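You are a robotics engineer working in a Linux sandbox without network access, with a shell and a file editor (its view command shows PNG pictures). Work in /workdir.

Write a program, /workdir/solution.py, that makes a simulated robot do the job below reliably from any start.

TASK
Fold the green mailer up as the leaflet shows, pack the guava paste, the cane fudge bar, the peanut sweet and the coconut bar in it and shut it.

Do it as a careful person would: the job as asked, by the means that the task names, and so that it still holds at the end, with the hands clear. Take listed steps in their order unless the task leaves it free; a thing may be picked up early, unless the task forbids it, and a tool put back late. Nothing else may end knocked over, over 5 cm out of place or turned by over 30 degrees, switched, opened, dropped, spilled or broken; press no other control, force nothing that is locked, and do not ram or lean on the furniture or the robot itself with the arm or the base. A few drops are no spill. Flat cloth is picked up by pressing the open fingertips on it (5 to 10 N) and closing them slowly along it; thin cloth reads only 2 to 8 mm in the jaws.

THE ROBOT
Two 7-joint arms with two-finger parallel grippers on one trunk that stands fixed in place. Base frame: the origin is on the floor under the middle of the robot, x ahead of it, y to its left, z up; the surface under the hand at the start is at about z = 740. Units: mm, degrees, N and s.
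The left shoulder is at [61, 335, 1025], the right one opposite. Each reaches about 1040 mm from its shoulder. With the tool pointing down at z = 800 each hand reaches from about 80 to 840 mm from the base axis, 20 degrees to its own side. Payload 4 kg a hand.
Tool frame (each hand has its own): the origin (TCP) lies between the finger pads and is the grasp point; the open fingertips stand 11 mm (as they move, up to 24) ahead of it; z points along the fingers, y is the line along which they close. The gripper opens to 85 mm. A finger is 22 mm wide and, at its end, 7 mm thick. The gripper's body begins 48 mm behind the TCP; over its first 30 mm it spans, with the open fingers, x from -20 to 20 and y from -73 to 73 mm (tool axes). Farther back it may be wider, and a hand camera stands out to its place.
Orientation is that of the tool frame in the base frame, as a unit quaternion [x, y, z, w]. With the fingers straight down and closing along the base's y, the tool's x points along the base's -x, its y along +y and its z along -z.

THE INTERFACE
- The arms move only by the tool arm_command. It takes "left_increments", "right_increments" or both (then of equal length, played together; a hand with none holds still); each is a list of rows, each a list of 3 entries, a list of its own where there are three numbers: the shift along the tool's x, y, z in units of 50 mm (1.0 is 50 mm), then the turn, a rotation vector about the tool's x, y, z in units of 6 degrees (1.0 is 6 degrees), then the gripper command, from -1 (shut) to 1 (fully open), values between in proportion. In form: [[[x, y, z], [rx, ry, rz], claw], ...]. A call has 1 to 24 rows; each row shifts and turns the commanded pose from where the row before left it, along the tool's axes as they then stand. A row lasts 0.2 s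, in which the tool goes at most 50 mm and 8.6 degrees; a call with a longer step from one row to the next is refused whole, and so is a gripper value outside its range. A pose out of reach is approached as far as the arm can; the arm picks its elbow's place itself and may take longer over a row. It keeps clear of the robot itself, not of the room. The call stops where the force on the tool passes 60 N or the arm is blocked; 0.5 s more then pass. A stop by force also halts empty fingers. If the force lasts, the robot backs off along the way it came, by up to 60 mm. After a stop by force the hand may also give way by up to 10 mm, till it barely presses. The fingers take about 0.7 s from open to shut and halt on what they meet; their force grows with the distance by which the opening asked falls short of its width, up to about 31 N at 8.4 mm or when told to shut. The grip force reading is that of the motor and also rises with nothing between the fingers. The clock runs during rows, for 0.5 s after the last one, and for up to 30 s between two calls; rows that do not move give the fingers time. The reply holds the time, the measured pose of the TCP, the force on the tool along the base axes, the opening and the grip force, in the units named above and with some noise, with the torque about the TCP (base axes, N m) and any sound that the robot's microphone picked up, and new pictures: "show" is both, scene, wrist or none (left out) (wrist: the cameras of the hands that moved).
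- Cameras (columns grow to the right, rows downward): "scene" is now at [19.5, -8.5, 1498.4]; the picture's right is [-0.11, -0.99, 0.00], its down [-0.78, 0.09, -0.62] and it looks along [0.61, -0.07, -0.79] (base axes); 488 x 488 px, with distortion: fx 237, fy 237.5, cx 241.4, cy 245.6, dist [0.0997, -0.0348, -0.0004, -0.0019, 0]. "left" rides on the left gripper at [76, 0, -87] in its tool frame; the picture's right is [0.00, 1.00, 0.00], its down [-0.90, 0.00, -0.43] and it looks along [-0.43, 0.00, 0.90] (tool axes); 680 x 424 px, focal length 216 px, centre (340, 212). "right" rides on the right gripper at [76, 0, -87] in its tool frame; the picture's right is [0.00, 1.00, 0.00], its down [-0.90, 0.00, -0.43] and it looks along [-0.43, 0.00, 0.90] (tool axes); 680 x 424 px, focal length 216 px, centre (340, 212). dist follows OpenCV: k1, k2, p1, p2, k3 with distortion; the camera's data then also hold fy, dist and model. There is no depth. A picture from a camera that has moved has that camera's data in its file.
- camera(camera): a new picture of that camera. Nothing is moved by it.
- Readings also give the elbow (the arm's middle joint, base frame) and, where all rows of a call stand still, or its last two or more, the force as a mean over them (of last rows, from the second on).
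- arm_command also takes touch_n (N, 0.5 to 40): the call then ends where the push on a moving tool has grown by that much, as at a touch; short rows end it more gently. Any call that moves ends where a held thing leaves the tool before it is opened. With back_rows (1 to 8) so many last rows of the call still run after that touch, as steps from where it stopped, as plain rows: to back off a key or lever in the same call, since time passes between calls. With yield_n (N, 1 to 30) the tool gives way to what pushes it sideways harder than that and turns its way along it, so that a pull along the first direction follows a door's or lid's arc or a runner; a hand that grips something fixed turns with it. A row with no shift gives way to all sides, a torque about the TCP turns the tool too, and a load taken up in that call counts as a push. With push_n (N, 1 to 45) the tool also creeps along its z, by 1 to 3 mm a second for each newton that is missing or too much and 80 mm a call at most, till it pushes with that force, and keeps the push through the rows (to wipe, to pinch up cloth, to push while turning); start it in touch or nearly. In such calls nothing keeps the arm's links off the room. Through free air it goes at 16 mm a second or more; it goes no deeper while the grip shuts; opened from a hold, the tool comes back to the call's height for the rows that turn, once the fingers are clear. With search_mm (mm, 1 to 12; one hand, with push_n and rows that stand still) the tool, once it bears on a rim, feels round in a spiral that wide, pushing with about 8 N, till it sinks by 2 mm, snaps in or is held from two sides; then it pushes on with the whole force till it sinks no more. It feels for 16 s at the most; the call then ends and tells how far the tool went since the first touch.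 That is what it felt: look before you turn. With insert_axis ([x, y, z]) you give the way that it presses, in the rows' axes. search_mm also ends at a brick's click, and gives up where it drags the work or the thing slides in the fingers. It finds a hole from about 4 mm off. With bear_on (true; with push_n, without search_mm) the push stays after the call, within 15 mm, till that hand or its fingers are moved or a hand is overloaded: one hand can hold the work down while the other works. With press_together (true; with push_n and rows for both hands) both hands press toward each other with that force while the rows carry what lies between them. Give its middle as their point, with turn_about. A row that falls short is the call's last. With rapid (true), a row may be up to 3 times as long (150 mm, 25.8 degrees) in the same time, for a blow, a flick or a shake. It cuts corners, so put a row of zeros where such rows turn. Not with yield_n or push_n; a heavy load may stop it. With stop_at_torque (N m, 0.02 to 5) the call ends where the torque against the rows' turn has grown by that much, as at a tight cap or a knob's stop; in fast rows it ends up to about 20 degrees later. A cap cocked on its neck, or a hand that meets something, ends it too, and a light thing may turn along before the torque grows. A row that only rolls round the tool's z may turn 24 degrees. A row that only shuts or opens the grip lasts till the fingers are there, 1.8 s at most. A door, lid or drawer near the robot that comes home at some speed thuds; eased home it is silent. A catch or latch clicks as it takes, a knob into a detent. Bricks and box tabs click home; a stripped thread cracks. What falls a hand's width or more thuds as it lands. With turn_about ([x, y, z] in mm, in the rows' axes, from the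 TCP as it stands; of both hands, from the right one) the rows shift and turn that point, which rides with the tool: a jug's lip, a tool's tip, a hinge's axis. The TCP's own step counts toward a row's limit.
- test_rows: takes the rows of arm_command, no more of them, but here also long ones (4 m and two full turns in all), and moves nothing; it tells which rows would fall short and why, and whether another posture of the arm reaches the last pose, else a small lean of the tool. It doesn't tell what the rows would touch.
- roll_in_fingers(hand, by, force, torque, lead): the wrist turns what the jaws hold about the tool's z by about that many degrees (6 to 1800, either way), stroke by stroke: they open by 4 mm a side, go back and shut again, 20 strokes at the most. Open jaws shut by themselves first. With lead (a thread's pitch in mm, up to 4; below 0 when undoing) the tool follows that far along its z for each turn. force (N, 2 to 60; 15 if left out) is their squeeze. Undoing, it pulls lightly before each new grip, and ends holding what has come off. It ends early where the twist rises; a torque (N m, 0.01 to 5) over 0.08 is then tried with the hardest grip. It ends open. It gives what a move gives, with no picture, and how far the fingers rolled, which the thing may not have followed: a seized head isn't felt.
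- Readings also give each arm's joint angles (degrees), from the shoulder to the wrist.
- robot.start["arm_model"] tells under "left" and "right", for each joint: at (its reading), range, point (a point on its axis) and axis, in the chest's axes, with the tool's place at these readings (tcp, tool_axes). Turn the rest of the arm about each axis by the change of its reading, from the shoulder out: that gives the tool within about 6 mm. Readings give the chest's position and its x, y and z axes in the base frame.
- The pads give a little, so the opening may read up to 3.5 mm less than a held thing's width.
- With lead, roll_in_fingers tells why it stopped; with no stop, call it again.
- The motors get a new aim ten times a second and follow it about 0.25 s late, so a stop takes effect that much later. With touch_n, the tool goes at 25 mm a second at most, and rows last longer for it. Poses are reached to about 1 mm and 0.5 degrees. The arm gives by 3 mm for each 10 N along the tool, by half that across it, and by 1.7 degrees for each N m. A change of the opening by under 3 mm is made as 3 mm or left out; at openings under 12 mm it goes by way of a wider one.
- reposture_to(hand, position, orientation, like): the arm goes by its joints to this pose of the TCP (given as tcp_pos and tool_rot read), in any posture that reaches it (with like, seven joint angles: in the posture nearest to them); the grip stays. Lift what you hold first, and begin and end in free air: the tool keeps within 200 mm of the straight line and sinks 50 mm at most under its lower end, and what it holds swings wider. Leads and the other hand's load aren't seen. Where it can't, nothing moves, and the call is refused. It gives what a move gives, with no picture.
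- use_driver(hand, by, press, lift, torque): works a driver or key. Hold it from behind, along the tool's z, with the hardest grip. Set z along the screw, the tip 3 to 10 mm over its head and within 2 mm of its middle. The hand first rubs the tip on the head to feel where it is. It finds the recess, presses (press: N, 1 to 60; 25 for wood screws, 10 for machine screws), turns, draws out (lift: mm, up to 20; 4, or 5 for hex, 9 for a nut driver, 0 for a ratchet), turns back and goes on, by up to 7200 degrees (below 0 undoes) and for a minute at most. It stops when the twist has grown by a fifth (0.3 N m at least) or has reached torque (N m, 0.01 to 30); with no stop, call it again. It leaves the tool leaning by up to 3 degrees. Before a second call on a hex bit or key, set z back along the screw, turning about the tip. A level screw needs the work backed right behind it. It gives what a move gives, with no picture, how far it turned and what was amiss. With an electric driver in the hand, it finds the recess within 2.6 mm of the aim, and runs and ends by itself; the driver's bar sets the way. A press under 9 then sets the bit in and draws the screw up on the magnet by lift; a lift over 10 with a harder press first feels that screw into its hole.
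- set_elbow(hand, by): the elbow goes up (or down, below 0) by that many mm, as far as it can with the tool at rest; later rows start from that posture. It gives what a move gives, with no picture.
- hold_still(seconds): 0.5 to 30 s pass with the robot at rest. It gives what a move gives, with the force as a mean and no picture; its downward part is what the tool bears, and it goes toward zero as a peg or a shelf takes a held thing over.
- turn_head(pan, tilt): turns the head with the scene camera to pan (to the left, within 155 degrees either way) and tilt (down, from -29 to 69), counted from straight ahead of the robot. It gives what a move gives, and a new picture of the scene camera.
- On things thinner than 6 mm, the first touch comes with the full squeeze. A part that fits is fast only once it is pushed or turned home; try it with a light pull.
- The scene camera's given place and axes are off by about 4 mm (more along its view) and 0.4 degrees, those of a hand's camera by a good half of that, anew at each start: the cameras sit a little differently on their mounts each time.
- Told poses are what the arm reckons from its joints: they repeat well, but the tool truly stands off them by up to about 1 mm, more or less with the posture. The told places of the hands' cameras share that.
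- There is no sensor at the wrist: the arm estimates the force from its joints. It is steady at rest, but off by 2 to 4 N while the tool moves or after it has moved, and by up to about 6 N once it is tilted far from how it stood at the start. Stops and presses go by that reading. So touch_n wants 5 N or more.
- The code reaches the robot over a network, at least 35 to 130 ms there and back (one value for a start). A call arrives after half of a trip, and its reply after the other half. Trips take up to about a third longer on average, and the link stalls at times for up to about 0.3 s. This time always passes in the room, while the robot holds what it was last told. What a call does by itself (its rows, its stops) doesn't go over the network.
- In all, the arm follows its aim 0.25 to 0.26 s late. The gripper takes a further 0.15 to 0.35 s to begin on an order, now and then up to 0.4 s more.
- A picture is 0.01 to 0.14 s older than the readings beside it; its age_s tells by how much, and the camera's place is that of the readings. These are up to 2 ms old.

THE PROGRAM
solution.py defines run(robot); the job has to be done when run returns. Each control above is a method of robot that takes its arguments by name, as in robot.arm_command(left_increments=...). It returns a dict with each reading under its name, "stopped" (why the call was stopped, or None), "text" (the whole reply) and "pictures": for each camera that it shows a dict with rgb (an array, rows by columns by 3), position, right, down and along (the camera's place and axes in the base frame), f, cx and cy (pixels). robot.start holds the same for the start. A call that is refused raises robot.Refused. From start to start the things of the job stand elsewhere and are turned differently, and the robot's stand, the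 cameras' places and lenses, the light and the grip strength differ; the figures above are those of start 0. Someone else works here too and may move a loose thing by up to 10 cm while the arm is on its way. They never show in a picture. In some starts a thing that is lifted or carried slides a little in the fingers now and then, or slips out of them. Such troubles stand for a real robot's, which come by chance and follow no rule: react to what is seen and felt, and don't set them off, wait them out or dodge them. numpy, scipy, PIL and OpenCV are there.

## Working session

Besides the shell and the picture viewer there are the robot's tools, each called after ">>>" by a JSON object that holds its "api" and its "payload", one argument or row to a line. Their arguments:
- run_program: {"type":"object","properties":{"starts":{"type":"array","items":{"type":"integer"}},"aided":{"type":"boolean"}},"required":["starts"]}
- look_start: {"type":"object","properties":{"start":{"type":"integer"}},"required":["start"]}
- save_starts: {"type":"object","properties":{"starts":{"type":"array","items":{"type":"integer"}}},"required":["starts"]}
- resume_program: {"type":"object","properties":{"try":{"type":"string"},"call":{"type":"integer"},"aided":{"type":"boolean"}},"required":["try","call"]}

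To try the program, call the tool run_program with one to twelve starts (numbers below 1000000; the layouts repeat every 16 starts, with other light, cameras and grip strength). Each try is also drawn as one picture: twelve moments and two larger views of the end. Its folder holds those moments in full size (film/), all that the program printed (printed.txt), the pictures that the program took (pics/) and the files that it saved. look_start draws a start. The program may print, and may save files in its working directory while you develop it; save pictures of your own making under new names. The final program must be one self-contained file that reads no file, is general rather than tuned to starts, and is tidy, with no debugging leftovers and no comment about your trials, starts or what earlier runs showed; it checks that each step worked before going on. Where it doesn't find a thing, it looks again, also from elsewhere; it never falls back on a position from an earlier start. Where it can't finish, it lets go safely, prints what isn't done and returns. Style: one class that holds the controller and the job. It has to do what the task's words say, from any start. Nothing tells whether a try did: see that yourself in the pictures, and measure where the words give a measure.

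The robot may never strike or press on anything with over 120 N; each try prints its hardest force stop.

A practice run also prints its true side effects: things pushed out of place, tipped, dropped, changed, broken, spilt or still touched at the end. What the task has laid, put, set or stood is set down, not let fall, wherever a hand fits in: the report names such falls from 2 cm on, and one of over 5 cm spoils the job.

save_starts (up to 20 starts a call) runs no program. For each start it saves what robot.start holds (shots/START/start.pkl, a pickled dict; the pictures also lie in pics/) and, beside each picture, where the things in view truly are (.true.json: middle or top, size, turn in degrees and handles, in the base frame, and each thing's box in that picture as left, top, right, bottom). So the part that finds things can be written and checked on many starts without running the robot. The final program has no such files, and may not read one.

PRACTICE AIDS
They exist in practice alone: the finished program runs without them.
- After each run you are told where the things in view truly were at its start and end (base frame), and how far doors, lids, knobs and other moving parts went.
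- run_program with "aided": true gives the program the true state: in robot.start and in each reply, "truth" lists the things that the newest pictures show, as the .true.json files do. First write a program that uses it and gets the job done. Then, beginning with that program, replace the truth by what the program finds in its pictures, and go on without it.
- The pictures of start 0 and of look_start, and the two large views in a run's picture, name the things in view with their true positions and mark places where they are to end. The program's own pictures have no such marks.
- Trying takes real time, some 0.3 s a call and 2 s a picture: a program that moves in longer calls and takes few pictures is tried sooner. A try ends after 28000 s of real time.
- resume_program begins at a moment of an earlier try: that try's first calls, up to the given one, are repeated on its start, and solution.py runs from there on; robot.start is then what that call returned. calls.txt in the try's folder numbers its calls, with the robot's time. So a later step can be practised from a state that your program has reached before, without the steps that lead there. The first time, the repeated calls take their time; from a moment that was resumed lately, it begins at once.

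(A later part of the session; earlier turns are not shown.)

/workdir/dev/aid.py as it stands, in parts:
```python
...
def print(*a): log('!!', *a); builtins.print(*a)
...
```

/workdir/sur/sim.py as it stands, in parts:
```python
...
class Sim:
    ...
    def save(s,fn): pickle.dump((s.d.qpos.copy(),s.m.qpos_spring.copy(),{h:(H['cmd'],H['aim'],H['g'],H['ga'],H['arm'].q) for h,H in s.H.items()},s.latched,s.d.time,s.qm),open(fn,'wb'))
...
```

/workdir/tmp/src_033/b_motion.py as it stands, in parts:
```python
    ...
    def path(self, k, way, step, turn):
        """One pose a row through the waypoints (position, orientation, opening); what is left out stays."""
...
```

```bash
cd /workdir; sed -n 700,1050p solution.py
```

```text
            return self.sight([self.picture(HANDS[k])], name, pose[:2], (130, 130))

        self.move(k, self.raised(k, max(0, TABLE + 120 - self.aim[k][0][2])))
        above = np.r_[pose[:2] + hover(110)[0][:2] - hover(0)[0][:2], pose[2] + turn]
        self.travel(k, above, lean, 110 * cosd(lean), size, opening, rest=1)
        for distance in (40, 0):
            seen = glance()
            for aside in ([0, -70 * k, 0], [-70, 0, 0]):
                if seen is None:
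                    self.move(k, hover(110), (hover(110)[0] + aside,), rest=1)
                    seen = glance()
                    self.move(k, hover(110))
            change = None if seen is None else np.r_[seen[:2] - pose[:2], wrap(seen[2] - pose[2], 180)]
            if seen is None or np.abs(change).max() > 15:
                self.sweets[name] = seen
                self.move(k, hover(110))
                return False
            pose = pose + change
            self.move(k, hover(distance), step=25, rest=1)
        self.sweets[name] = None
        self.move(k, *[over(3, size + 6)] * 3, over(3, size - 3), rest=4)
        if abs(self.width(k) - size) < 4 and self.move(k, over(32), step=10, rest=1, loaded=True):
            if self.width(k) > size - 2.4:
                return True
        self.release(k, size + 20)
        return False

    def release(self, k, opening):
        self.move(k, (None, None, min(85, opening)), rest=3)
        self.move(k, self.raised(k, max(20, TABLE + 125 - self.aim[k][0][2])), step=25, rest=1)

    def shift_sweet(self, name, keep_off, box):
        """Set a sweet down on the nearest bare spot from which it can be packed, clear of the points to keep off."""
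        start = self.sweets[name]
        plan = self.plan_grasp(name, start, box, to_pack=False)
        if plan is None:
            raise RuntimeError(f'the {name} is out of reach')
        k, turn, lean, size = plan
        xs, ys = np.arange(self.edge[0], 780, 10), -k * np.arange(210.0, 540, 10)
        bare = np.max([self.from_above(view, 'wood', xs, ys, 0) for view in self.table_views], 0) > 0.5
        bare |= np.hypot(xs[:, None] - start[0], ys - start[1]) < 70
        bare = cv2.erode(bare.astype(np.uint8), np.ones((9, 9)), borderValue=0)
        keep_off = np.vstack([keep_off, *[self.zone([(-35, 35, -30, 30)], pose) for other, pose in self.sweets.items()
                                          if other != name and pose is not None]])
        places = sorted((np.array([xs[i], ys[j], start[2]]) for i, j in np.argwhere(bare)),
                        key=lambda place: np.linalg.norm(place - start))
        for place in places:
            if (np.linalg.norm(keep_off - place[:2], axis=1).min() > 55
                    and self.possible(k, name, place + [0, 0, turn], lean, size, box)
                    and all(self.plan_grasp(name, place + [12, 12 * k, yaw], self.station() if box is None else box)
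                            for yaw in (-6, 6))):
                break
        else:
            raise RuntimeError(f'there is no free place for the {name}')
        if self.take(name, plan):
            goal = place + [0, 0, turn]
            if (self.travel(k, goal, lean, 32, size, step=25, loaded=True)
                    and self.move(k, self.grasp(goal, lean, 3, size), step=8, loaded=True)):
                self.sweets[name] = place
            self.release(k, size + 16)

    def pack_sweet(self, name, plan):
        """Put a sweet in the box, across it. The first two lie on the floor and the others on them."""
        k, _, lean, size = plan
        u = (-28, 29, -30, 29)[len(self.packed)]
        floor = 2 * SKIN + (SWEETS[self.packed[-2]][2] if len(self.packed) > 1 else 0)

        def place(u, v):
            return np.r_[self.at(u, v, 0)[:2], self.box[2] + 90]

        def carry(u, v, height, step):
            return self.move(k, self.grasp(place(u, v), lean, height, size), step=step, loaded=True)

        if not self.take(name, plan):
            return
        carried = self.travel(k, place(255 * k, -20), lean, 32, size, step=30, loaded=True)
        if carried:
            self.look(-k)
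        carried = (carried and carry(150 * k, -20, 32, 30) and carry(140 * k, -15, 72, 30) and carry(u, 2, 72, 30)
                   and carry(u, 2, floor + 17, 20) and carry(u, 2, floor + 3, 6) and self.width(k) > size - 2.4)
        self.release(k, size + 7)
        inside = self.sight([self.picture(HANDS[k])], name, self.box[:2], (40, 75), floor)
        self.move(k, self.grasp(place(255 * k, -20), lean, 120, size))
        if carried or inside is not None:
            self.packed.append(name)
            self.sweets[name] = place(u, 2)

    def pack(self):
        for name in SWEETS:
            for _ in range(12):
                if name in self.packed:
                    break
                if self.sweets[name] is None:
                    self.find_sweets([name])
                k = 1 if self.sweets[name][1] < self.box[1] else -1
                self.retire(-k)
                self.watch(-k)
                plan = self.plan_grasp(name, self.sweets[name], self.box)
                if plan is None:
                    self.shift_sweet(name, self.zone([(-170, 170, -150, 330)], self.box), self.box)
                else:
                    self.pack_sweet(name, plan)
            if name not in self.packed:
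                raise RuntimeError(f'the {name} is not in the box')

    # ---------------------------------------------------------------- bringing the blank to the table's edge

    @staticmethod
    def zone(rectangles, pose):
        """Points of the table all over these rectangles (u from, u to, v from, v to) at a pose."""
        points = [(u, v) for u0, u1, v0, v1 in rectangles
                  for u in np.linspace(u0, u1, 25) for v in np.linspace(v0, v1, 25)]
        return points @ rot(UP, pose[2])[:2, :2].T + pose[:2]

    def route(self, goal):
        """Poses through which the blank slides. A wide turn is made where little of it hangs over the edge."""
        turn = wrap(goal[2] - self.box[2])
        yaws = self.box[2] + np.linspace(0, turn, int(abs(turn) / 12) + 2)
        turning = [np.r_[[self.edge[0] + 175, 0] - rot(UP, yaw)[:2, :2] @ PIVOT, yaw] for yaw in yaws]
        return [self.box, *(turning if abs(turn) > 40 else []), np.r_[goal[:2], yaws[-1]]]

    def clear_way(self, stops):
        """Shift the sweets that are in the way of the blank or the hands, or awkward to take once the box stands."""
        poses = [pose for a, b in zip(stops, stops[1:]) for pose in np.linspace(a, b, 8)]
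        swept = np.vstack([self.rim[1][::2, :2] @ rot(UP, pose[2])[:2, :2].T + pose[:2] for pose in poses])
        keep_off = np.vstack([swept, self.zone(WORK_ZONE, stops[-1])])
        shifted = False
        for name, (length, width, *_) in SWEETS.items():
            for _ in range(12):
                if self.sweets[name] is None:
                    self.find_sweets([name])
                pose = self.sweets[name]
                local = np.abs((keep_off - pose[:2]) @ rot(UP, pose[2])[:2, :2])
                in_the_way = (local < [length / 2 + 8, width / 2 + 8]).all(1).any()
                if not in_the_way and self.plan_grasp(name, pose, self.station()):
                    break
                self.shift_sweet(name, keep_off, None)
                self.retire(1 if pose[1] < 0 else -1)
                shifted = True
            else:
                raise RuntimeError(f'the {name} stays in the way')
        return shifted

    def drag(self, stops):
        """Slide the mailer through these poses under both hands, pulling on until the arms' give is made up."""
        poses = [pose for a, b in zip([self.box, *stops], stops)
                 for pose in np.linspace(a, b, int(np.linalg.norm((b - a) * [1, 1, 2.5]) / 15) + 2)[1:]]
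        tips = {k: self.local(k)[:2] for k in HANDS}
        ways = {k: [(np.r_[pose[:2] + rot(UP, pose[2])[:2, :2] @ tips[k], self.aim[k][0][2]],) for pose in poses]
                for k in HANDS}
        self.move_both(ways)
        for _ in range(4):
            behind = {k: (ways[k][-1][0] - self.pose(k)[0]) * [1, 1, 0] for k in HANDS}
            if max(map(np.linalg.norm, behind.values())) < 1.5:
                break
            self.move_both({k: [(self.aim[k][0] + behind[k],)] for k in HANDS})
        self.move_both({k: [(np.r_[self.pose(k)[0][:2], self.aim[k][0][2]],)] for k in HANDS})
        self.box = stops[-1]

    def slide(self, tips, stops):
        """Press on the flat blank at tips and drag it, for as long as the fingertips stay where they were put."""
        self.move_both({k: [self.tip_at(*tips[k], 60, DOWN), self.tip_at(*tips[k], 12, DOWN)] for k in HANDS})
        self.move_both({k: [self.tip_at(*tips[k], -6, DOWN)] for k in HANDS}, step=8)
        for _ in range(4):
            self.look(1, -1)
            if self.off(stops[-1]) < 2.5 or max(np.linalg.norm(self.local(k)[:2] - tips[k]) for k in HANDS) > 14:
                break
            self.drag(stops)
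            stops = stops[-1:]
        self.move_both({k: [self.raised(k, 20), self.raised(k, 125)] for k in HANDS})

    def position(self):
        """Slide the blank to where its front wall overhangs the table's edge."""
        goal = self.at_edge(50)
        for _ in range(12):
            self.move_both({k: [([self.edge[0] + 150, -215 * k, 930], rot([1, 0, 0], 15 * k) @ DOWN, 0)]
                            for k in HANDS}, rest=1)
            self.look(1, -1)
            stops = self.route(goal)
            if self.clear_way(stops):
                continue
            if self.off(goal) < 4:
                return self.go_home()
            yaw, middle = stops[-1][2], [0, 24]
            if len(stops) > 2:
                stops = [stop for stop in stops[:-1] if abs(stop[2] - stops[0][2]) < 75]
                yaw, middle = (stops[0][2] + stops[-1][2]) / 2, [0, 10]
            self.slide({k: rot(UP, -yaw)[:2, :2] @ [0, -105 * k] + middle for k in HANDS}, stops[1:])
        raise RuntimeError('the mailer does not slide to its place')

    # ---------------------------------------------------------------- folding the walls

    def watch(self, *hands, check=()):
        """Take these hands to their perches and look."""
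        self.move_both({k: [self.perch(k)] for k in hands}, rest=1)
        return self.look(*hands, check=check)

    def press(self, k, u, v, orientation, depth=18, above=30):
        """Hold the base down with the shut fingertips; the arm's spring makes some 30 N of the depth."""
        self.move(k, self.touch((u, v, above), -UP, orientation), self.touch((u, v, 8), -UP, orientation))
        self.move(k, self.touch((u, v, 2 * SKIN - depth), -UP, orientation), step=10)
        if self.pose(k)[0][2] - self.aim[k][0][2] < depth / 2:
            raise RuntimeError('the hand does not bear on the mailer')

    def inside(self, k):
        return abs(self.local(k)[0]) < 80

    def hold(self, k, aside=True):
        """Hold the base down between the walls: aside, to leave the other hand room, or else clear of the ears."""
        u, orientation = (28, self.lean(k, 18, -25)) if aside else (14, self.lean(k, 11, -45))
        self.move(k, self.raised(k, max(0, TABLE + (40 if self.inside(k) else 110) - self.aim[k][0][2])))
        self.press(k, u * k, 5, orientation, depth=17, above=20 if self.inside(k) else 70)

    def let_go(self, k):
        self.move(k, self.drawn_back(k, 110), self.touch((200 * k, -10, 130), -UP, self.lean(k, 15)))

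    def back_wall(self):
        """Rock the blank on the table's edge to get a finger under the lid, and lift lid and wall with it."""
        self.watch(1, -1, check=['back'])
        if self.off(self.at_edge(50)) > 9:
            self.position()
            self.watch(1, -1)
        low, middle, high = self.lean(1, 62, 10, -80), self.lean(1, 50, 30, -60), self.lean(1, 30, 30, -30)
        rocking = self.lean(-1, 20, -90)

        def behind(angle, u, radius, orientation):
            normal = np.array([0, -sind(angle), cosd(angle)])
            point = np.array([u, 54 + radius * cosd(angle), SKIN + radius * sind(angle)]) - SKIN * normal
            return self.touch(point, normal, orientation)

        self.move_both({-1: [self.touch((-15, -97, 30), -UP, rocking)],
                        1: [self.touch((175, 190, 70), -UP, low), self.touch((160, 186, 4), -UP, low)]})
        self.move(-1, self.touch((-15, -97, -11), -UP, rocking), step=8)
        self.move(1, self.touch((108, 176, 4), -UP, low), step=25)
        self.move(-1, self.touch((-15, -97, 30), -UP, rocking), step=15)
        self.press(-1, -42, -20, self.lean(-1, 57, -75, 15), above=40)
        self.move(1, *[behind(angle, 105, 128, low) for angle in (20, 35, 50)], step=15)
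        self.move(1, behind(65, 108, 128, low), behind(80, 108, 126, low), behind(95, 108, 122, middle), step=20)
        self.move(1, behind(105, 85, 100, middle), behind(115, 60, 70, high), behind(122, 45, 50, high),
                  *[behind(angle, 45, 46, high) for angle in (130, 145, 159)], step=15)
        self.wait(CREASE_TIME)
        self.move(1, behind(120, 45, 46, high), behind(100, 70, 46, middle), behind(85, 125, 50, middle),
                  behind(70, 175, 60, middle), step=20)
        self.angles['back'] = 85
        self.watch(1, check=['back'])
        if self.angles['back'] < 65:
            raise RuntimeError('the back wall does not stand')

    def front_wall(self):
        """Lift the overhanging front wall from below."""
        holding, pushing = self.lean(-1, 40, -5), self.lean(1, 35, -90)

        def corner(v, h):
            return self.at(28, v, h) - pushing @ [-11, 0, TIP], pushing

        def outside(angle):
            normal = np.array([0, sind(angle), cosd(angle)])
            point = np.array([28, -54 - 44 * cosd(angle), SKIN + 44 * sind(angle)]) - SKIN * normal
            return self.touch(point, normal, pushing)

        if not self.inside(-1):
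            self.watch(1, -1)
        self.move_both({-1: [self.raised(-1, 25), self.touch((-40, -10, 40), -UP, self.lean(-1, 35, -30)),
                             self.touch((-50, 17, 30), -UP, holding)],
                        1: [self.touch((150, -80, 110), -UP, self.lean(1, 10, -90)),
                            self.touch((28, -135, 40), -UP, pushing)]})
        self.press(-1, -50, 17, holding)
        self.move(1, corner(-122, 0), corner(-100, -28), step=20)
        self.move(1, corner(-92, -28), corner(-92, 14), *map(outside, (*range(45, 136, 15), 147, 157)), step=12)
        self.wait(CREASE_TIME)
        self.move(1, *map(outside, (120, 100, 80, 60)), step=20)
        self.move(1, self.raised(1, 70))
        self.hold(-1)
        self.angles['front'] = 86
        self.move(1, self.touch((200, -50, 125), -UP, self.lean(1, 20, -20)))
        self.watch(1, check=['front'])
        if self.angles['front'] < 65:
            raise RuntimeError('the front wall does not stand')

    def ear(self, k, end):
        """Push the ear on side k at the front (-1) or back (1) flat against its wall; it springs back to square."""
        up, inward = np.array([0, end * cosd(88), sind(88)]), np.array([0, -end * sind(88), cosd(88)])

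        def behind(angle):
            def blend(*values):
                return np.interp(angle, [0, 60, 100, 160], values)

            along = np.array([k * cosd(angle), 0, 0]) + inward * sind(angle)
            normal = inward * cosd(angle) - [k * sind(angle), 0, 0]
            orientation = (self.lean(k, blend(50, 45, 35, 28), blend(12, 0, -20, -45)) if end > 0 else
                           self.lean(k, blend(21, 25, 25, 22), blend(-70, -25, 0, 20)))
            point = [89.5 * k, 54 * end, SKIN] + up * blend(12, 16, 16, 11) + along * blend(38, 38, 38, 36)
            return self.touch(point - SKIN * normal, normal, orientation)

        start, side = behind(-36), self.axes() @ [k * (end > 0), 0, 0]
        self.move(k, (start[0] + 70 * side + 75 * UP, *start[1:]), (start[0] + 45 * side + 8 * UP,), start)
        self.move(k, *map(behind, (*range(0, 166, 15), 174)), step=15, rest=8)
        self.move(k, *map(behind, (149, 124, 99, 74, 60)), step=20)
        self.move(k, self.shifted(k, 45 * k, 0, 10), self.shifted(k, 0, 0, 60))

    def ears(self, k):
        names = [('back ear', k), ('front ear', k)]
        if not self.inside(-k):
            if self.inside(k):
                self.let_go(k)
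            self.hold(-k)
            self.watch(k)
        for name, end in zip(names, (1, -1)):
            if self.angles[name] < 60:
                self.ear(k, end)
                self.angles[name] = 90
        self.watch(k, check=names)
        if min(self.angles[name] for name in names) < 60:
            raise RuntimeError('an ear is not turned in')

    def upright(self):
        """Whether the front and back walls stand so that a side wall passes over their ears."""
        return self.angles['front'] > 83 and self.angles['back'] > 80

    def square(self):
        """Press the front and back walls upright again."""
        def before(v, h, u=70):
            return self.touch((-u, v, h), [0, 1, 0], self.lean(-1, 20))

        def behind(v, h, u=76):
            return self.touch((-u, v, h), [0, -1, 0], self.lean(-1, 55, 14, 14))

        if not self.inside(1):
            self.watch(1, -1)
        for beyond in (0, 2, 4):
            self.hold(1, aside=False)
            self.move(-1, before(-60, 135, 190), before(-84, 90), before(-84, 35))
            self.move(-1, before(-53 + beyond, 35), step=10, rest=2)
            self.move(-1, before(-80, 35), before(-60, 110, 175), behind(90, 80, 200), behind(85, 40))
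            self.move(-1, behind(52 - beyond, 40), step=10, rest=2)
            self.move(-1, behind(85, 40), behind(90, 80, 200))
            self.angles.update(front=87, back=87)
            self.watch(-1)
            if self.upright():
                return
        raise RuntimeError('the front and back walls are not upright')

    def overhangs(self, k):
        """Whether a finger fits under the front corner of the flat side k, clear of the table's edge."""
        x, y, _ = self.at(225 * k, -45, 0)
        return 17 < self.edge[0] + self.edge[1] * y - x < 34

    def overhang(self):
        """Slide the box out until the front corners of its flat sides overhang the table's edge."""
        if not self.inside(1):
            self.watch(1, -1)
```

```bash
cd /workdir; sed -n 1050,1376p solution.py
```

```text
            self.watch(1, -1)
        for _ in range(5):
            if not self.upright():
                self.square()
            elif all(map(self.overhangs, HANDS)):
                return
            else:
                self.hold(1, aside=False)
                self.move(-1, self.touch((-160, 10, 60), -UP, self.lean(-1, 25)))
                self.press(-1, -135, 14, self.lean(-1, 25), depth=10)
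                self.drag([self.at_edge(17)])
                self.move(-1, self.raised(-1, 15), self.touch((-170, 14, 60), -UP, self.lean(-1, 25)))
                self.watch(-1)
        raise RuntimeError("the box does not slide to the table's edge")

    def finger_at(self, k, u, h, lean, opening, behind, v=-12):
        """The waypoint that puts the inner finger's tip, so far behind its pad, at a point on side k."""
        position, orientation, _ = self.tip_at(u * k, v, h, self.lean(k, lean), opening)
        return position - k * orientation[:, 1] * (opening / 2 + behind), orientation, opening

    def set_side(self, k, *angles):
        self.angles.update(zip((('outer', k), ('top', k), ('inner', k)), angles))

    def lift_side(self, k):
        """Lift the flat side from below and hook one finger over it."""
        def under(u, h):
            return self.tip_at(u * k, -45, h, self.lean(k, 40))

        def outside(angle, radius, lean, opening=0, v=-12):
            return self.finger_at(k, 93 + radius * cosd(angle) + SKIN * sind(angle),
                                  SKIN + radius * sind(angle) - SKIN * cosd(angle), lean, opening, 7, v)

        def over(angle, radius, lean):
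            return self.finger_at(k, 93 - radius * sind(angle), 59 + radius * cosd(angle), lean, 48, 7)

        if not self.overhangs(k):
            raise RuntimeError("the side does not overhang the table's edge")
        self.move(k, under(250, 70), under(243, 14), step=30)
        self.move(k, under(240, -12), under(224, -28), step=10)
        self.move(k, under(204, -28), under(200, 15), outside(20, 102, 40, v=-38), outside(35, 102, 40, v=-28),
                  outside(50, 104, 40, v=-20), outside(65, 107, 45), outside(80, 109, 48), outside(90, 109, 50),
                  step=15)
        self.move(k, outside(90, 109, 50, 48), step=9, rest=2)
        self.move(k, over(15, 49, 46), over(30, 47, 39), over(45, 45, 31), over(60, 43, 22), over(75, 42, 14), step=10)

    def raise_side(self, k):
        """Raise a side that has sprung half open with one finger, the other finger standing over its inner wall."""
        def outside(angle, lean, opening=80, away=0):
            radius = 50 + away
            return self.finger_at(k, 93 + radius * cosd(angle) + SKIN * sind(angle),
                                  SKIN + radius * sind(angle) - SKIN * cosd(angle), lean, opening, -opening)

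        self.move(k, self.tip_at(215 * k, -12, 110, self.lean(k, 50), 80), outside(14, 55, away=35))
        self.move(k, outside(22, 55), outside(40, 55), outside(60, 50), outside(75, 46), outside(90, 42), step=12)
        self.move(k, outside(90, 36, 64), outside(88, 28, 52), self.finger_at(k, 56, 66, 16, 48, 0), step=8, turn=4)

    def roll_in(self, k):
        """Roll the inner wall of the raised side k down and pinch it against the outer wall."""
        def within(u, h, opening, lean=0):
            return self.finger_at(k, u, h, lean, opening, 0)

        self.clicks = 0
        self.set_side(k, 90, 90, 90)
        self.move(k, within(56, 59, 48, 8), within(56, 48, 48, 4), step=10)
        self.move(k, within(55, 35, 44), within(56, 23, 41), step=6, rest=1)
        self.move(k, within(62, 16, 34), within(69, 12, 26), step=4, rest=2)
        if self.pose(k)[0][2] - self.aim[k][0][2] > 9:
            raise RuntimeError('the inner wall is caught')
        self.move(k, within(77, 11, 18), step=4, rest=2)
        self.move(k, within(89.5, 10, 0), step=5, rest=4)
        for _ in range(6):
            if self.width(k) < 11.5:
                break
            self.wait(1)
        if not 6 < self.width(k) < 11.5:
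            raise RuntimeError('the side wall does not close')
        self.move(k, (None, None, 44), rest=4)
        self.move(k, self.raised(k, 72))

    def seat(self, k):
        """Press on the side wall's top until its tabs click into their slots."""
        pressing = self.lean(k, 10)
        self.move(k, self.tip_at(88 * k, -8, 80, pressing), rest=3)
        for v, depth in ((-8, 49), (-24, 45), (16, 45), (-8, 40)):
            self.move(k, *[self.tip_at(88 * k, v, h, pressing) for h in (70, 64, 56, depth)], step=8, rest=2)
            self.move(k, self.tip_at(88 * k, v, 80, pressing))
            if self.clicks >= 2:
                return
        raise RuntimeError("the side wall's tabs do not click home")

    def side_wall(self, k):
        outer = self.angles['outer', k]
        if outer < 90:
            (self.raise_side if outer else self.lift_side)(k)
            self.roll_in(k)
        self.seat(k)

    def astride(self, k, h, opening):
        return self.at(89.5 * k, -8, h + TIP), self.lean(k), opening

    def pinch_wall(self, k):
        """Hold the box down by a finished side wall."""
        self.move(k, self.astride(k, 85, 36), rest=2)
        self.move(k, self.astride(k, 35, 36), self.astride(k, 35, 0), step=25, rest=3)
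        if not 6 < self.width(k) < 13:
            raise RuntimeError('the side wall is not between the fingers')
        self.move(k, self.astride(k, 31, 0))

    def move_box(self, goal):
        """Move the box to a pose by its pinched left wall."""
        self.move(-1, self.astride(-1, 40, 0))
        self.box = goal
        self.move(-1, self.astride(-1, 40, 0), self.astride(-1, 34, 0), step=25)

    def review_side(self, k):
        """With both hands clear, see whether side k lies flat, has sprung half open or stands."""
        self.watch(1, -1, check=[('outer', k)])
        outer = self.angles['outer', k]
        self.set_side(k, *((0, 0, 0) if outer < 25 else (outer, 40, 45) if outer < 80 else (90, 90, 90)))
        self.look(1, -1)

    def left_side(self):
        if not self.inside(1):
            self.review_side(-1)
            if not self.angles['outer', -1]:
                self.overhang()
            elif not self.upright():
                self.square()
        self.hold(1)
        self.side_wall(-1)

    def right_side(self):
        if not self.inside(1):
            self.review_side(1)
        self.pinch_wall(-1)
        if self.inside(1):
            self.let_go(1)
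        self.watch(1)
        if not self.angles['outer', 1] and not self.overhangs(1):
            self.move_box(self.at_edge(19))
            self.move(-1, self.astride(-1, 31, 0))
            self.look(1)
        self.side_wall(1)

    def carry_in(self):
        """Move the box from the table's edge to where it is packed and shut."""
        if self.grip[-1] > 0 or self.width(-1) < 6:
            self.watch(1, -1)
            self.pinch_wall(-1)
        self.move(1, self.raised(1, 40), self.tip_at(260, -10, 140, self.lean(1, 15)))
        self.move_box(self.station())
        self.move(-1, self.astride(-1, 34, 40), rest=4)
        self.move(-1, self.astride(-1, 130, 40), self.tip_at(-230, -20, 130, self.lean(-1), 40))
        self.go_home()
        self.watch(1, -1)
        if self.off(self.station()) > 20:
            raise RuntimeError('the box is not where it was to go')

    # ---------------------------------------------------------------- shutting the lid

    @staticmethod
    def lid_axes(angle):
        """The lid's hinge, the way along the lid from it and the lid's inward normal."""
        return np.array([[0, 54, 59.25], [0, -sind(angle), cosd(angle)], [0, -cosd(angle), -sind(angle)]])

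    def tool_axes(self, x, z):
        return self.axes() @ np.column_stack([x, np.cross(z, x), z])

    def on_wing(self, k, fold, lid, height=68, opening=0):
        hinge, along, inward = self.lid_axes(lid)
        wing = np.array([k * cosd(fold), 0, 0]) + inward * sind(fold)
        point = hinge + [83 * k, 0, 0] + wing * 26 + along * (height + TIP)
        return self.at(*point), self.tool_axes(-wing, -along), opening

    def on_tuck(self, fold, u=66, opening=0):
        hinge, along, inward = self.lid_axes(HALF_SHUT)
        tuck = along * cosd(fold) + inward * sind(fold)
        point = hinge + along * 105 + tuck * 41 + [u + TIP, 0, 0]
        return self.at(*point), self.tool_axes(-tuck, [-1, 0, 0]), opening

    def brace(self, lid, back=1, up=0):
        """The left hand lying on the lid with its fingertips behind the back wall, so that lid and box both stay."""
        hinge, along, inward = self.lid_axes(lid - 36)
        point = hinge + [0, back, up] - inward * 11.5 + along * (TIP - 17)
        return self.at(*point), self.tool_axes([1, 0, 0], -along), 0

    def edge_at(self, point, into, orientation):
        """The waypoint at which the fingertips' leading edge, going along into, is at a point."""
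        x, y, _ = orientation.T @ self.axes() @ into
        return self.at(*point) - orientation @ [11 * np.tanh(3 * x), 7 * np.tanh(3 * y), TIP], orientation, 0

    def has_card(self, k):
        return 1.2 < self.width(k) < 6

    def fold_wings(self):
        """Pinch both wings, fold them in and lean the lid by them until they are inside the walls."""
        lid, folds = self.angles['lid'], {k: self.angles['wing', k] for k in HANDS}
        self.move_both({k: [self.on_wing(k, folds[k], lid, 125, 40)] for k in HANDS})
        self.move_both({k: [self.on_wing(k, folds[k], lid, 68, 40), self.on_wing(k, folds[k], lid)] for k in HANDS},
                       step=20, rest=4)
        if not all(map(self.has_card, HANDS)):
            raise RuntimeError('a wing is not between the fingers')
        self.angles.update(zip(LID, (30, self.angles['tuck'], 84, 84)))  # as they spring back if let go
        self.move_both({k: [self.on_wing(k, fold, lid) for fold in np.linspace(folds[k], 93, 9)[1:]] for k in HANDS},
                       turn=6)
        self.move_both({k: [self.on_wing(k, 93, angle) for angle in np.linspace(lid, HALF_SHUT, 9)[1:]]
                        + [self.on_wing(k, 90, HALF_SHUT)] for k in HANDS}, turn=4, rest=2)
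        if not all(map(self.has_card, HANDS)):
            raise RuntimeError('a wing has slipped from the fingers')

    def leave_wing(self, k):
        self.move(k, self.on_wing(k, 90, HALF_SHUT, 68, 16), rest=3)
        self.move(k, self.on_wing(k, 90, HALF_SHUT, 125, 16), step=20)

    def brace_lid(self):
        above = self.brace(HALF_SHUT, 25, 60)
        self.move(-1, self.shifted(-1, -70, 0, 0), (self.at(-170, 10, 190), *above[1:]),
                  (above[0] + self.axes() @ [-100, 0, 20],), above)
        self.move(-1, self.brace(HALF_SHUT, 12, 8), self.brace(HALF_SHUT), step=15)

    def fold_tuck(self):
        """The right hand takes the tuck flap and folds it, while the left changes over to bracing the lid."""
        start = self.angles['tuck']
        self.leave_wing(1)
        self.move(1, self.shifted(1, 70, 0, 0), self.on_tuck(start, 130, 50))
        self.move(1, self.on_tuck(start, 66, 50), self.on_tuck(start), step=20, rest=4)
        if not self.has_card(1):
            raise RuntimeError('the tuck flap is not between the fingers')
        self.leave_wing(-1)
        self.brace_lid()
        self.angles['tuck'] = 60
        self.move(1, *map(self.on_tuck, np.linspace(start, 95, 13)[1:]), turn=2, rest=5)
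        self.move(1, *map(self.on_tuck, np.linspace(95, 58, 5)[1:]), turn=3)
        self.move(1, self.on_tuck(58, 66, 24), rest=3)
        self.move(1, self.on_tuck(58, 130, 24))

    def close_lid(self):
        """A fingertip steers the tuck flap inside the front wall as the lid comes down."""
        steering = self.lean(1, 58, -40, 130)

        def on_flap(lid, fold, radius=45):
            hinge, along, inward = self.lid_axes(lid)
            normal = inward * cosd(fold) - along * sind(fold)
            point = hinge + along * 105 + (along * cosd(fold) + inward * sind(fold)) * radius - normal * SKIN
            return self.edge_at(point, normal, steering)

        self.move(1, (self.at(150, -90, 170), steering, 0), on_flap(HALF_SHUT, 10))
        self.move(1, *[on_flap(HALF_SHUT, fold, min(45, 72 - 0.295 * fold)) for fold in range(40, 121, 10)], step=8)
        self.move_both({1: [on_flap(60, 120, 36), on_flap(64, 118, 33), on_flap(69, 112, 27)],
                        -1: [self.brace(60), self.brace(64), self.brace(69)]}, step=12)
        self.move(1, self.shifted(1, 15, -25, 10), self.shifted(1, 120, -30, 30))
        self.move(-1, self.brace(76), self.brace(83), self.brace(88), turn=3)
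        self.move(-1, self.brace(80, 10, 25), self.brace(HALF_SHUT, 0, 60))

    def press_lid(self):
        def on_lid(h):
            return self.edge_at((0, -44, h), -UP, self.brace(HALF_SHUT)[1])

        self.move(-1, on_lid(110), on_lid(85))
        self.move(-1, on_lid(60), on_lid(50), step=5, rest=5)
        self.move(-1, self.raised(-1, 100))

    def shut(self):
        """Shut the lid, going on from how far its wings and its flap are seen to be folded."""
        self.watch(1, -1, check=LID)
        if self.off(self.station()) > 20:
            self.carry_in()
        self.move_both({k: [(self.at(260 * k, 0, 300),)] for k in HANDS})
        for k in HANDS:
            self.reposture(k, self.aim[k][0], self.on_wing(k, 0, 0)[1], ELBOW_OUT_CAMERA_IN)
        if self.angles['lid'] < 70:
            if self.angles['tuck'] < 30:
                self.fold_wings()
                self.fold_tuck()
            else:
                self.brace_lid()
            self.close_lid()
        self.press_lid()
        self.angles.update(dict.fromkeys(LID, 90))
        self.go_home()
        self.watch(1, -1, check=LID)
        if min(self.angles[name] for name in LID) < 80:
            raise RuntimeError('the lid is not shut')
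        self.move_both({k: [self.raised(k, 100)] for k in HANDS})

    # ---------------------------------------------------------------- the whole job

    def steps(self):
        return [('finding the things', self.survey),
                ("bringing the mailer to the table's edge", self.position),
                ('raising the back wall', self.back_wall),
                ('raising the front wall', self.front_wall),
                ('turning the right ears in', lambda: self.ears(1)),
                ('turning the left ears in', lambda: self.ears(-1)),
                ('squaring the walls', self.square),
                ('sliding the box out', self.overhang),
                ('rolling the left side in', self.left_side),
                ('rolling the right side in', self.right_side),
                ('moving the box back from the edge', self.carry_in),
                ('packing the sweets', self.pack),
                ('shutting the lid', self.shut)]

    def attempt(self, what, step):
        """Do a step; after trouble, clear the hands and try it again."""
        for _ in range(3):
            try:
                step()
                return True
            except (RuntimeError, self.robot.Refused) as trouble:
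                print(f'Trouble in {what}: {trouble}')
            try:
                self.withdraw()
            except (RuntimeError, self.robot.Refused) as trouble:
                print(f'Trouble in clearing the hands: {trouble}')
        return False

    def work(self):
        steps = self.steps()
        for index, (what, step) in enumerate(steps):
            if not self.attempt(what, step):
                print('Not done: ' + '; '.join(what for what, _ in steps[index:]))
                return
        print('The mailer is folded, packed and shut.')


def run(robot):
    Job(robot).work()
```

```bash
cd /workdir; head -c 1500 runs/033_start114/calls.txt; echo; for d in runs/033_*; do echo $d $(wc -l < $d/calls.txt) $(grep -c "held thing" $d/calls.txt); cat $d/printed.txt; done
```

```text
1 1.2 s turn_head
2 3.7 s arm_command
3 5.9 s reposture_to
4 8.3 s reposture_to
5 10.7 s arm_command
6 10.7 s camera
7 10.8 s camera
8 10.8 s camera
9 16.2 s arm_command
10 16.9 s arm_command
11 17.0 s camera
12 17.0 s camera
13 17.1 s camera
14 22.3 s arm_command
15 40.8 s arm_command
16 40.8 s camera
17 40.9 s camera
18 41.0 s camera
19 42.0 s arm_command
20 46.8 s arm_command
21 46.8 s camera
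22 48.4 s arm_command
23 48.4 s camera
24 49.8 s arm_command
25 53.0 s arm_command
26 54.3 s arm_command
27 55.4 s arm_command
28 56.8 s arm_command
29 58.5 s arm_command
30 60.1 s arm_command
31 60.8 s arm_command
32 65.6 s arm_command
33 66.4 s arm_command
34 70.8 s arm_command
35 70.9 s camera
36 72.4 s arm_command
37 72.4 s camera
38 73.8 s arm_command
39 77.0 s arm_command
40 78.3 s arm_command
41 81.2 s arm_command
42 82.6 s arm_command
43 84.5 s arm_command
44 86.3 s arm_command
45 87.0 s arm_command
46 90.5 s arm_command
47 92.2 s arm_command
48 92.2 s camera
49 92.3 s camera
50 92.3 s camera
51 94.4 s arm_command
52 95.5 s arm_command
53 95.6 s camera
54 95.6 s camera
55 95.7 s camera
56 98.2 s arm_command
57 98.9 s arm_command
58 99.6 s arm_command
59 100.4 s arm_command
60 101.1 s arm_command
61 101.9 s arm_command
62 101.9 s camera
63 102.0 s camera
64 102.0 s camera
65 103.8 s arm_command
66 105.4 s arm_command
67 105.4 s camera
68 105.5 s camera
69 105.5 s camera
70 107.7 s arm_command
71 108.8 s arm_command
72 108.9 s camera
73 108.9 s camera
74 109.0 s camera
75 110.2 
runs/033_start108 478 0
The mailer is folded, packed and shut.
runs/033_start109 443 0
The mailer is folded, packed and shut.
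runs/033_start110 373 0
The mailer is folded, packed and shut.
runs/033_start111 434 0
The mailer is folded, packed and shut.
runs/033_start112 481 0
The mailer is folded, packed and shut.
runs/033_start113 440 0
The mailer is folded, packed and shut.
runs/033_start114 417 0
Trouble in rolling the right side in: the side wall does not close
The mailer is folded, packed and shut.
runs/033_start115 411 0
Trouble in moving the box back from the edge: it found no way there; nothing moved
The mailer is folded, packed and shut.
runs/033_start116 374 0
The mailer is folded, packed and shut.
runs/033_start117 374 0
The mailer is folded, packed and shut.
runs/033_start118 547 0
The mailer is folded, packed and shut.
runs/033_start119 392 0
The mailer is folded, packed and shut.
```

```bash
cd /workdir; cat > tmp/mont33.py <<'E'
import sys,glob,os
from PIL import Image, ImageDraw
run=sys.argv[1]
ds=sorted(glob.glob(f'runs/{run}_start*'))
for tag,idx in (('before',-2),('after',-1)):
    W,H=420,330
    M=Image.new('RGB',(W*4,H*((len(ds)+3)//4)))
    for i,d in enumerate(ds):
        fs=sorted(glob.glob(d+'/pics/*_right.png'),key=lambda f:int(os.path.basename(f).split('_')[0]))
        im=Image.open(fs[idx]).convert('RGB')
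        print(d,fs[idx][-16:],im.size)
        im=im.crop((130,0,550,330))
        ImageDraw.Draw(im).text((5,5),d.split('start')[1],fill=(255,0,0))
        M.paste(im,(W*(i%4),H*(i//4)))
    M.save(f'tmp/m_{run}_{tag}.png')
E
python3 tmp/mont33.py 033 | head -14
```

```text
runs/033_start108 cs/465_right.png (680, 424)
runs/033_start109 cs/432_right.png (680, 424)
runs/033_start110 cs/361_right.png (680, 424)
runs/033_start111 cs/425_right.png (680, 424)
runs/033_start112 cs/466_right.png (680, 424)
runs/033_start113 cs/433_right.png (680, 424)
runs/033_start114 cs/406_right.png (680, 424)
runs/033_start115 cs/401_right.png (680, 424)
runs/033_start116 cs/364_right.png (680, 424)
runs/033_start117 cs/363_right.png (680, 424)
runs/033_start118 cs/528_right.png (680, 424)
runs/033_start119 cs/380_right.png (680, 424)
runs/033_start108 cs/505_right.png (680, 424)
runs/033_start109 cs/472_right.png (680, 424)
```

View /workdir/tmp/m_033_before.png

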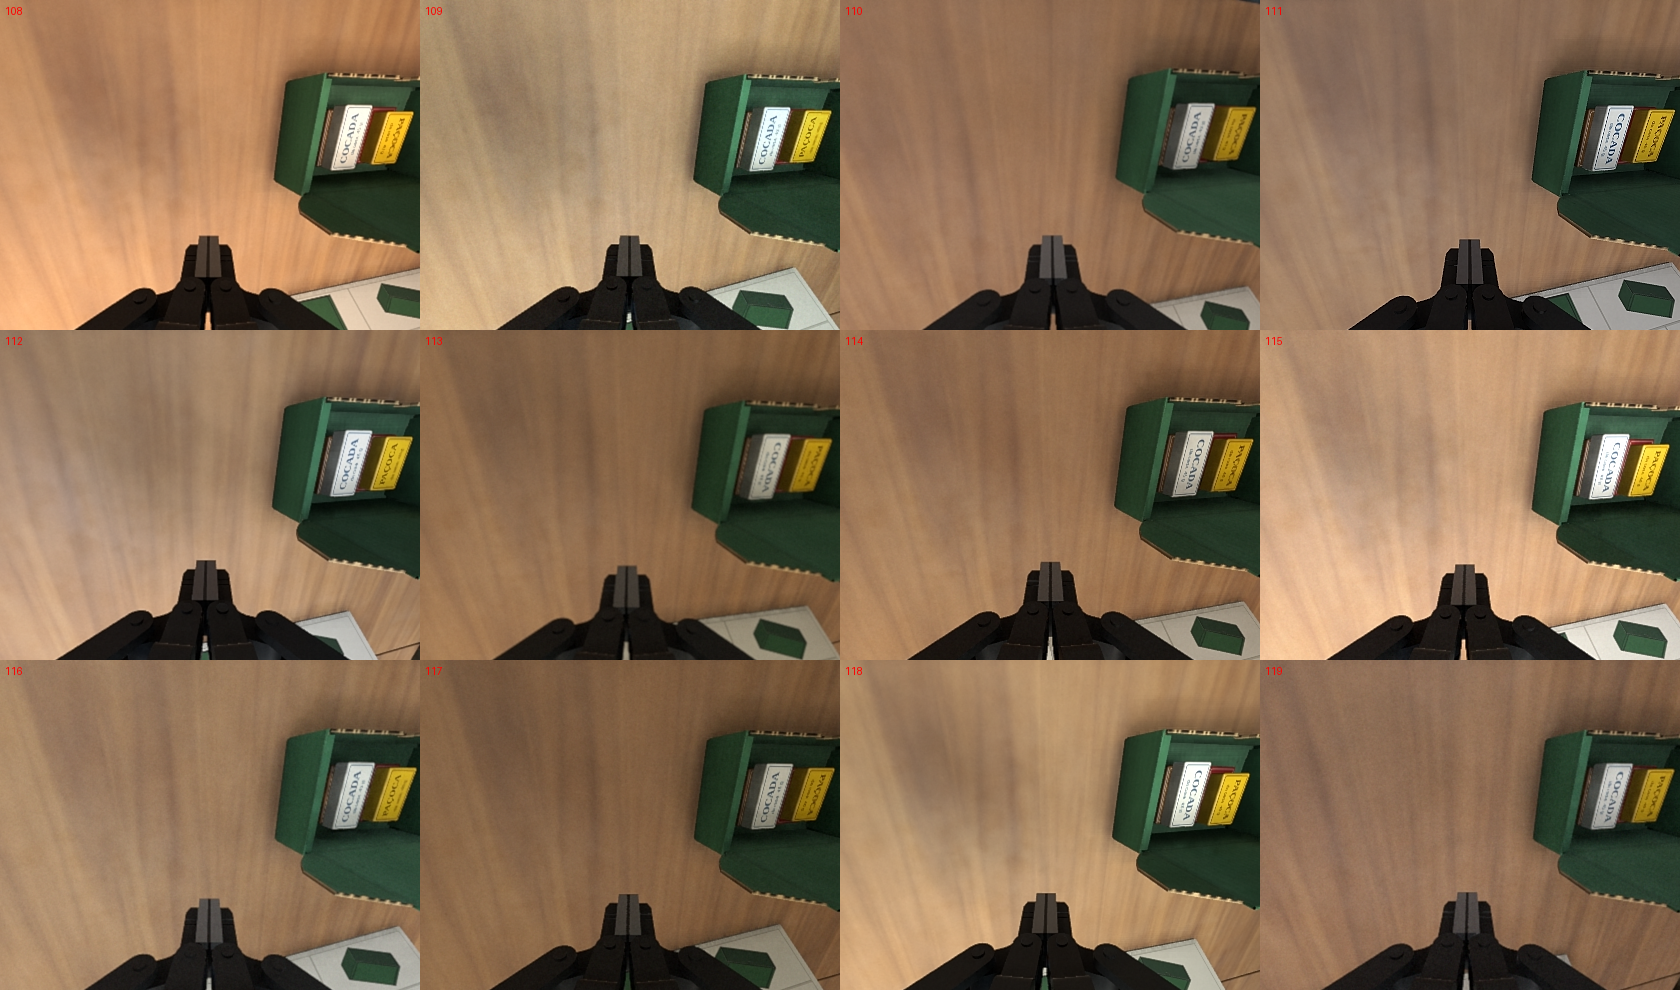

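View /workdir/tmp/m_033_after.png

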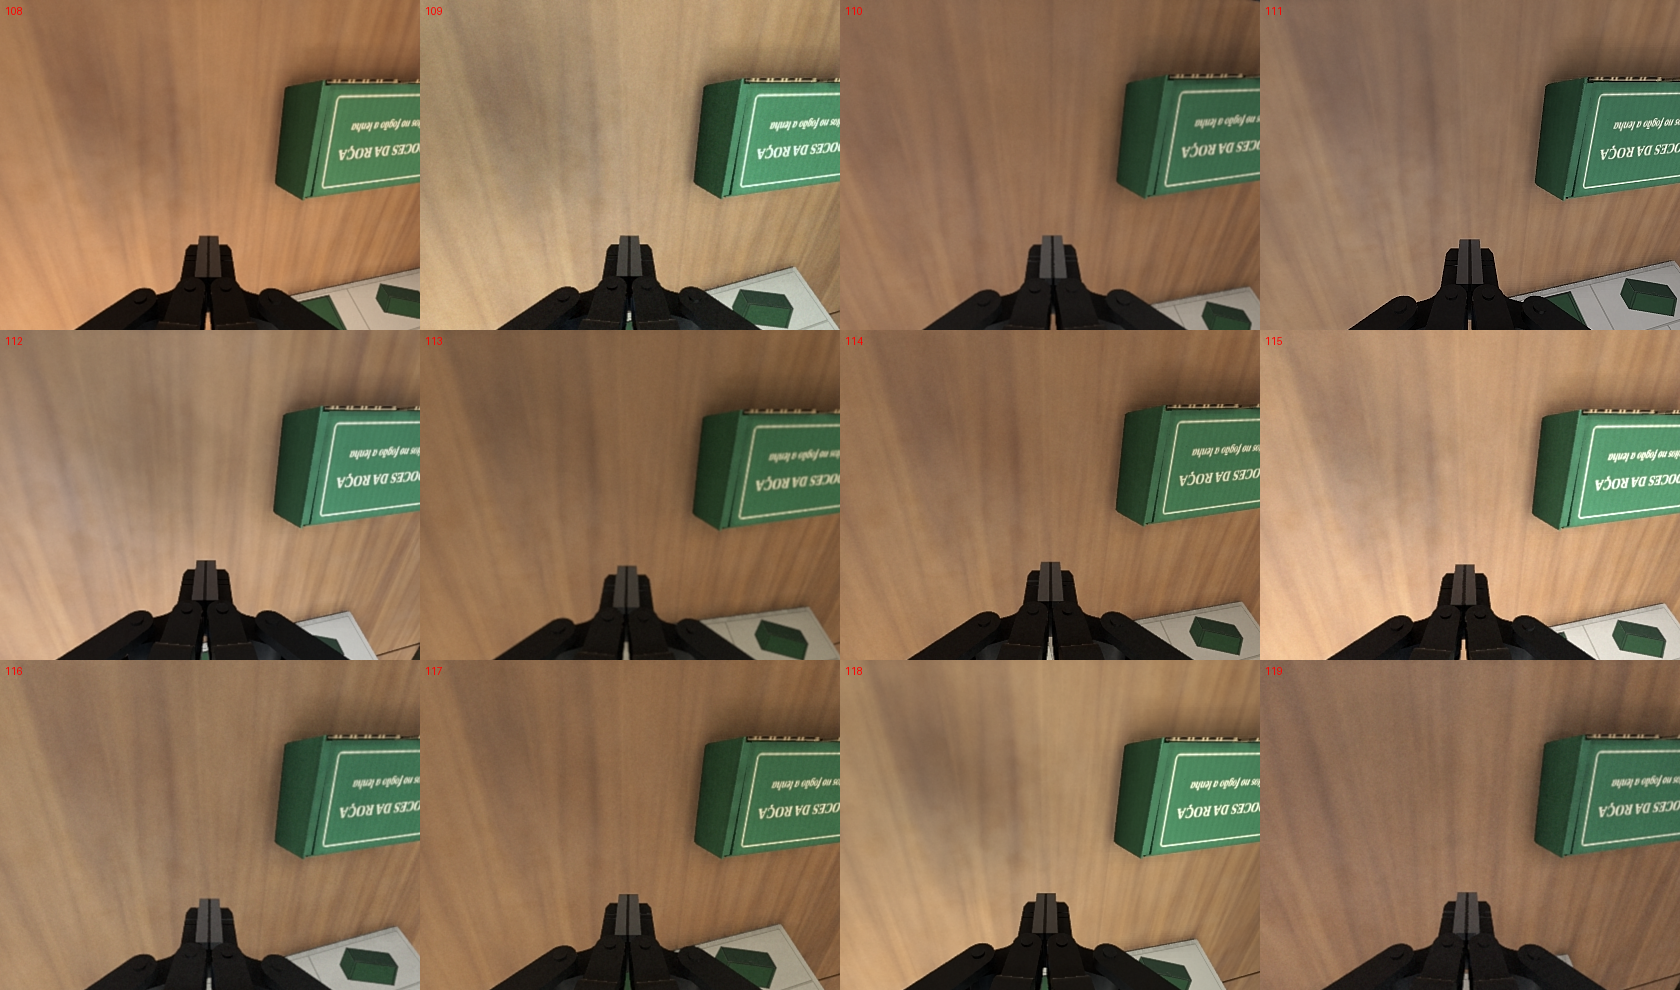

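```bash
cd /workdir; sed -n 225,300p runs/033_start114/calls.txt | tr '\n' ';'; echo; ls runs/033_start114/pics/*.png | sed 's/.*\///' | tr '\n' ' '; echo; echo; grep -n "reposture\|refus" runs/033_start115/calls.txt
```

```text
225 368.2 s hold_still;226 369.7 s hold_still;227 372.3 s arm_command;228 374.0 s arm_command;229 377.1 s arm_command;230 388.1 s reposture_to;231 398.9 s reposture_to;232 401.4 s arm_command;233 401.5 s camera;234 401.5 s camera;235 401.6 s camera;236 401.9 s camera;237 402.0 s camera;238 402.1 s camera;239 404.0 s arm_command;240 406.8 s arm_command;241 407.5 s arm_command;242 408.4 s arm_command;243 408.5 s camera;244 408.6 s camera;245 410.7 s arm_command;246 412.6 s arm_command;247 413.4 s arm_command;248 415.0 s arm_command;249 415.8 s arm_command;250 417.9 s arm_command;251 420.0 s arm_command;252 422.7 s arm_command;253 425.2 s arm_command;254 426.4 s reposture_to;255 428.1 s reposture_to;256 430.2 s arm_command;257 430.3 s camera;258 430.4 s camera;259 430.4 s camera;260 431.4 s arm_command;261 433.5 s arm_command;262 434.7 s arm_command;263 434.7 s camera;264 434.8 s camera;265 435.7 s arm_command;266 440.6 s arm_command;267 440.7 s camera;268 442.3 s arm_command;269 442.4 s camera;270 443.8 s arm_command;271 446.5 s arm_command;272 447.8 s arm_command;273 452.6 s arm_command;274 452.6 s camera;275 452.7 s camera;276 454.2 s arm_command;277 455.1 s arm_command;278 456.5 s arm_command;279 457.6 s arm_command;280 458.8 s arm_command;281 460.5 s arm_command;282 462.1 s arm_command;283 462.1 s camera;284 464.8 s arm_command;285 465.5 s arm_command;286 467.6 s arm_command;287 468.8 s arm_command;288 468.8 s camera;289 468.9 s camera;290 470.6 s arm_command;291 473.5 s arm_command;292 473.6 s camera;293 475.3 s arm_command;294 475.4 s camera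;295 476.9 s arm_command;296 479.9 s arm_command;297 481.2 s arm_command;298 484.8 s arm_command;299 484.8 s camera;300 484.8 s camera;
000_left.png 000_right.png 000_scene.png 001_scene.png 007_scene.png 008_left.png 009_right.png 013_scene.png 014_left.png 015_right.png 020_scene.png 021_right.png 022_left.png 026_left.png 028_left.png 044_right.png 046_right.png 060_scene.png 061_right.png 062_left.png 065_scene.png 066_right.png 067_left.png 075_scene.png 076_right.png 077_left.png 080_scene.png 081_right.png 082_left.png 085_scene.png 086_right.png 087_left.png 094_scene.png 095_right.png 096_left.png 102_scene.png 103_right.png 104_left.png 107_scene.png 108_right.png 109_left.png 114_scene.png 115_right.png 116_left.png 132_scene.png 133_right.png 150_scene.png 151_right.png 163_scene.png 164_right.png 170_scene.png 171_left.png 182_scene.png 183_left.png 194_scene.png 195_left.png 207_scene.png 208_left.png 234_scene.png 235_right.png 260_scene.png 261_right.png 262_left.png 263_scene.png 264_right.png 265_left.png 270_scene.png 271_right.png 285_scene.png 286_right.png 287_left.png 291_scene.png 292_right.png 295_left.png 297_left.png 302_scene.png 303_right.png 311_left.png 316_scene.png 317_right.png 320_left.png 322_left.png 327_scene.png 328_right.png 336_left.png 341_scene.png 342_left.png 346_right.png 348_right.png 354_scene.png 355_left.png 363_right.png 368_scene.png 369_left.png 372_right.png 374_right.png 376_right.png 382_scene.png 383_left.png 386_right.png 388_right.png 393_scene.png 394_left.png 402_right.png 405_scene.png 406_right.png 407_left.png 445_scene.png 446_right.png 447_left.png 

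3:3 4.4 s reposture_to
4:4 8.1 s reposture_to
92:92 145.0 s reposture_to
93:93 146.2 s reposture_to
241:241 418.1 s reposture_to
245:245 424.0 s reposture_to
246:246 438.0 s reposture_to
260:260 457.3 s reposture_to
261:261 458.2 s reposture_to
375:375 615.1 s reposture_to
376:376 621.2 s reposture_to
405:405 714.3 s reposture_to
406:406 719.6 s reposture_to
```

```bash
cd /workdir; sed -n 205,232p runs/033_start114/calls.txt | tr '\n' ';'; python3 - <<'E'
from PIL import Image
d='runs/033_start114/pics/'
M=Image.new('RGB',(1360,848))
for i,f in enumerate(['235_right','261_right','262_left','286_right']):
    M.paste(Image.open(d+f+'.png').convert('RGB'),(680*(i%2),424*(i//2)))
M.save('tmp/m114.png')
E
```

```text
205 336.3 s arm_command;206 337.0 s arm_command;207 339.7 s arm_command;208 340.9 s arm_command;209 340.9 s camera;210 341.0 s camera;211 343.9 s arm_command;212 345.6 s arm_command;213 349.6 s arm_command;214 351.1 s arm_command;215 353.3 s arm_command;216 354.3 s arm_command;217 355.8 s arm_command;218 357.6 s arm_command;219 358.9 s arm_command;220 360.4 s arm_command;221 362.0 s hold_still;222 363.5 s hold_still;223 365.1 s hold_still;224 366.6 s hold_still;225 368.2 s hold_still;226 369.7 s hold_still;227 372.3 s arm_command;228 374.0 s arm_command;229 377.1 s arm_command;230 388.1 s reposture_to;231 398.9 s reposture_to;232 401.4 s arm_command;
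```

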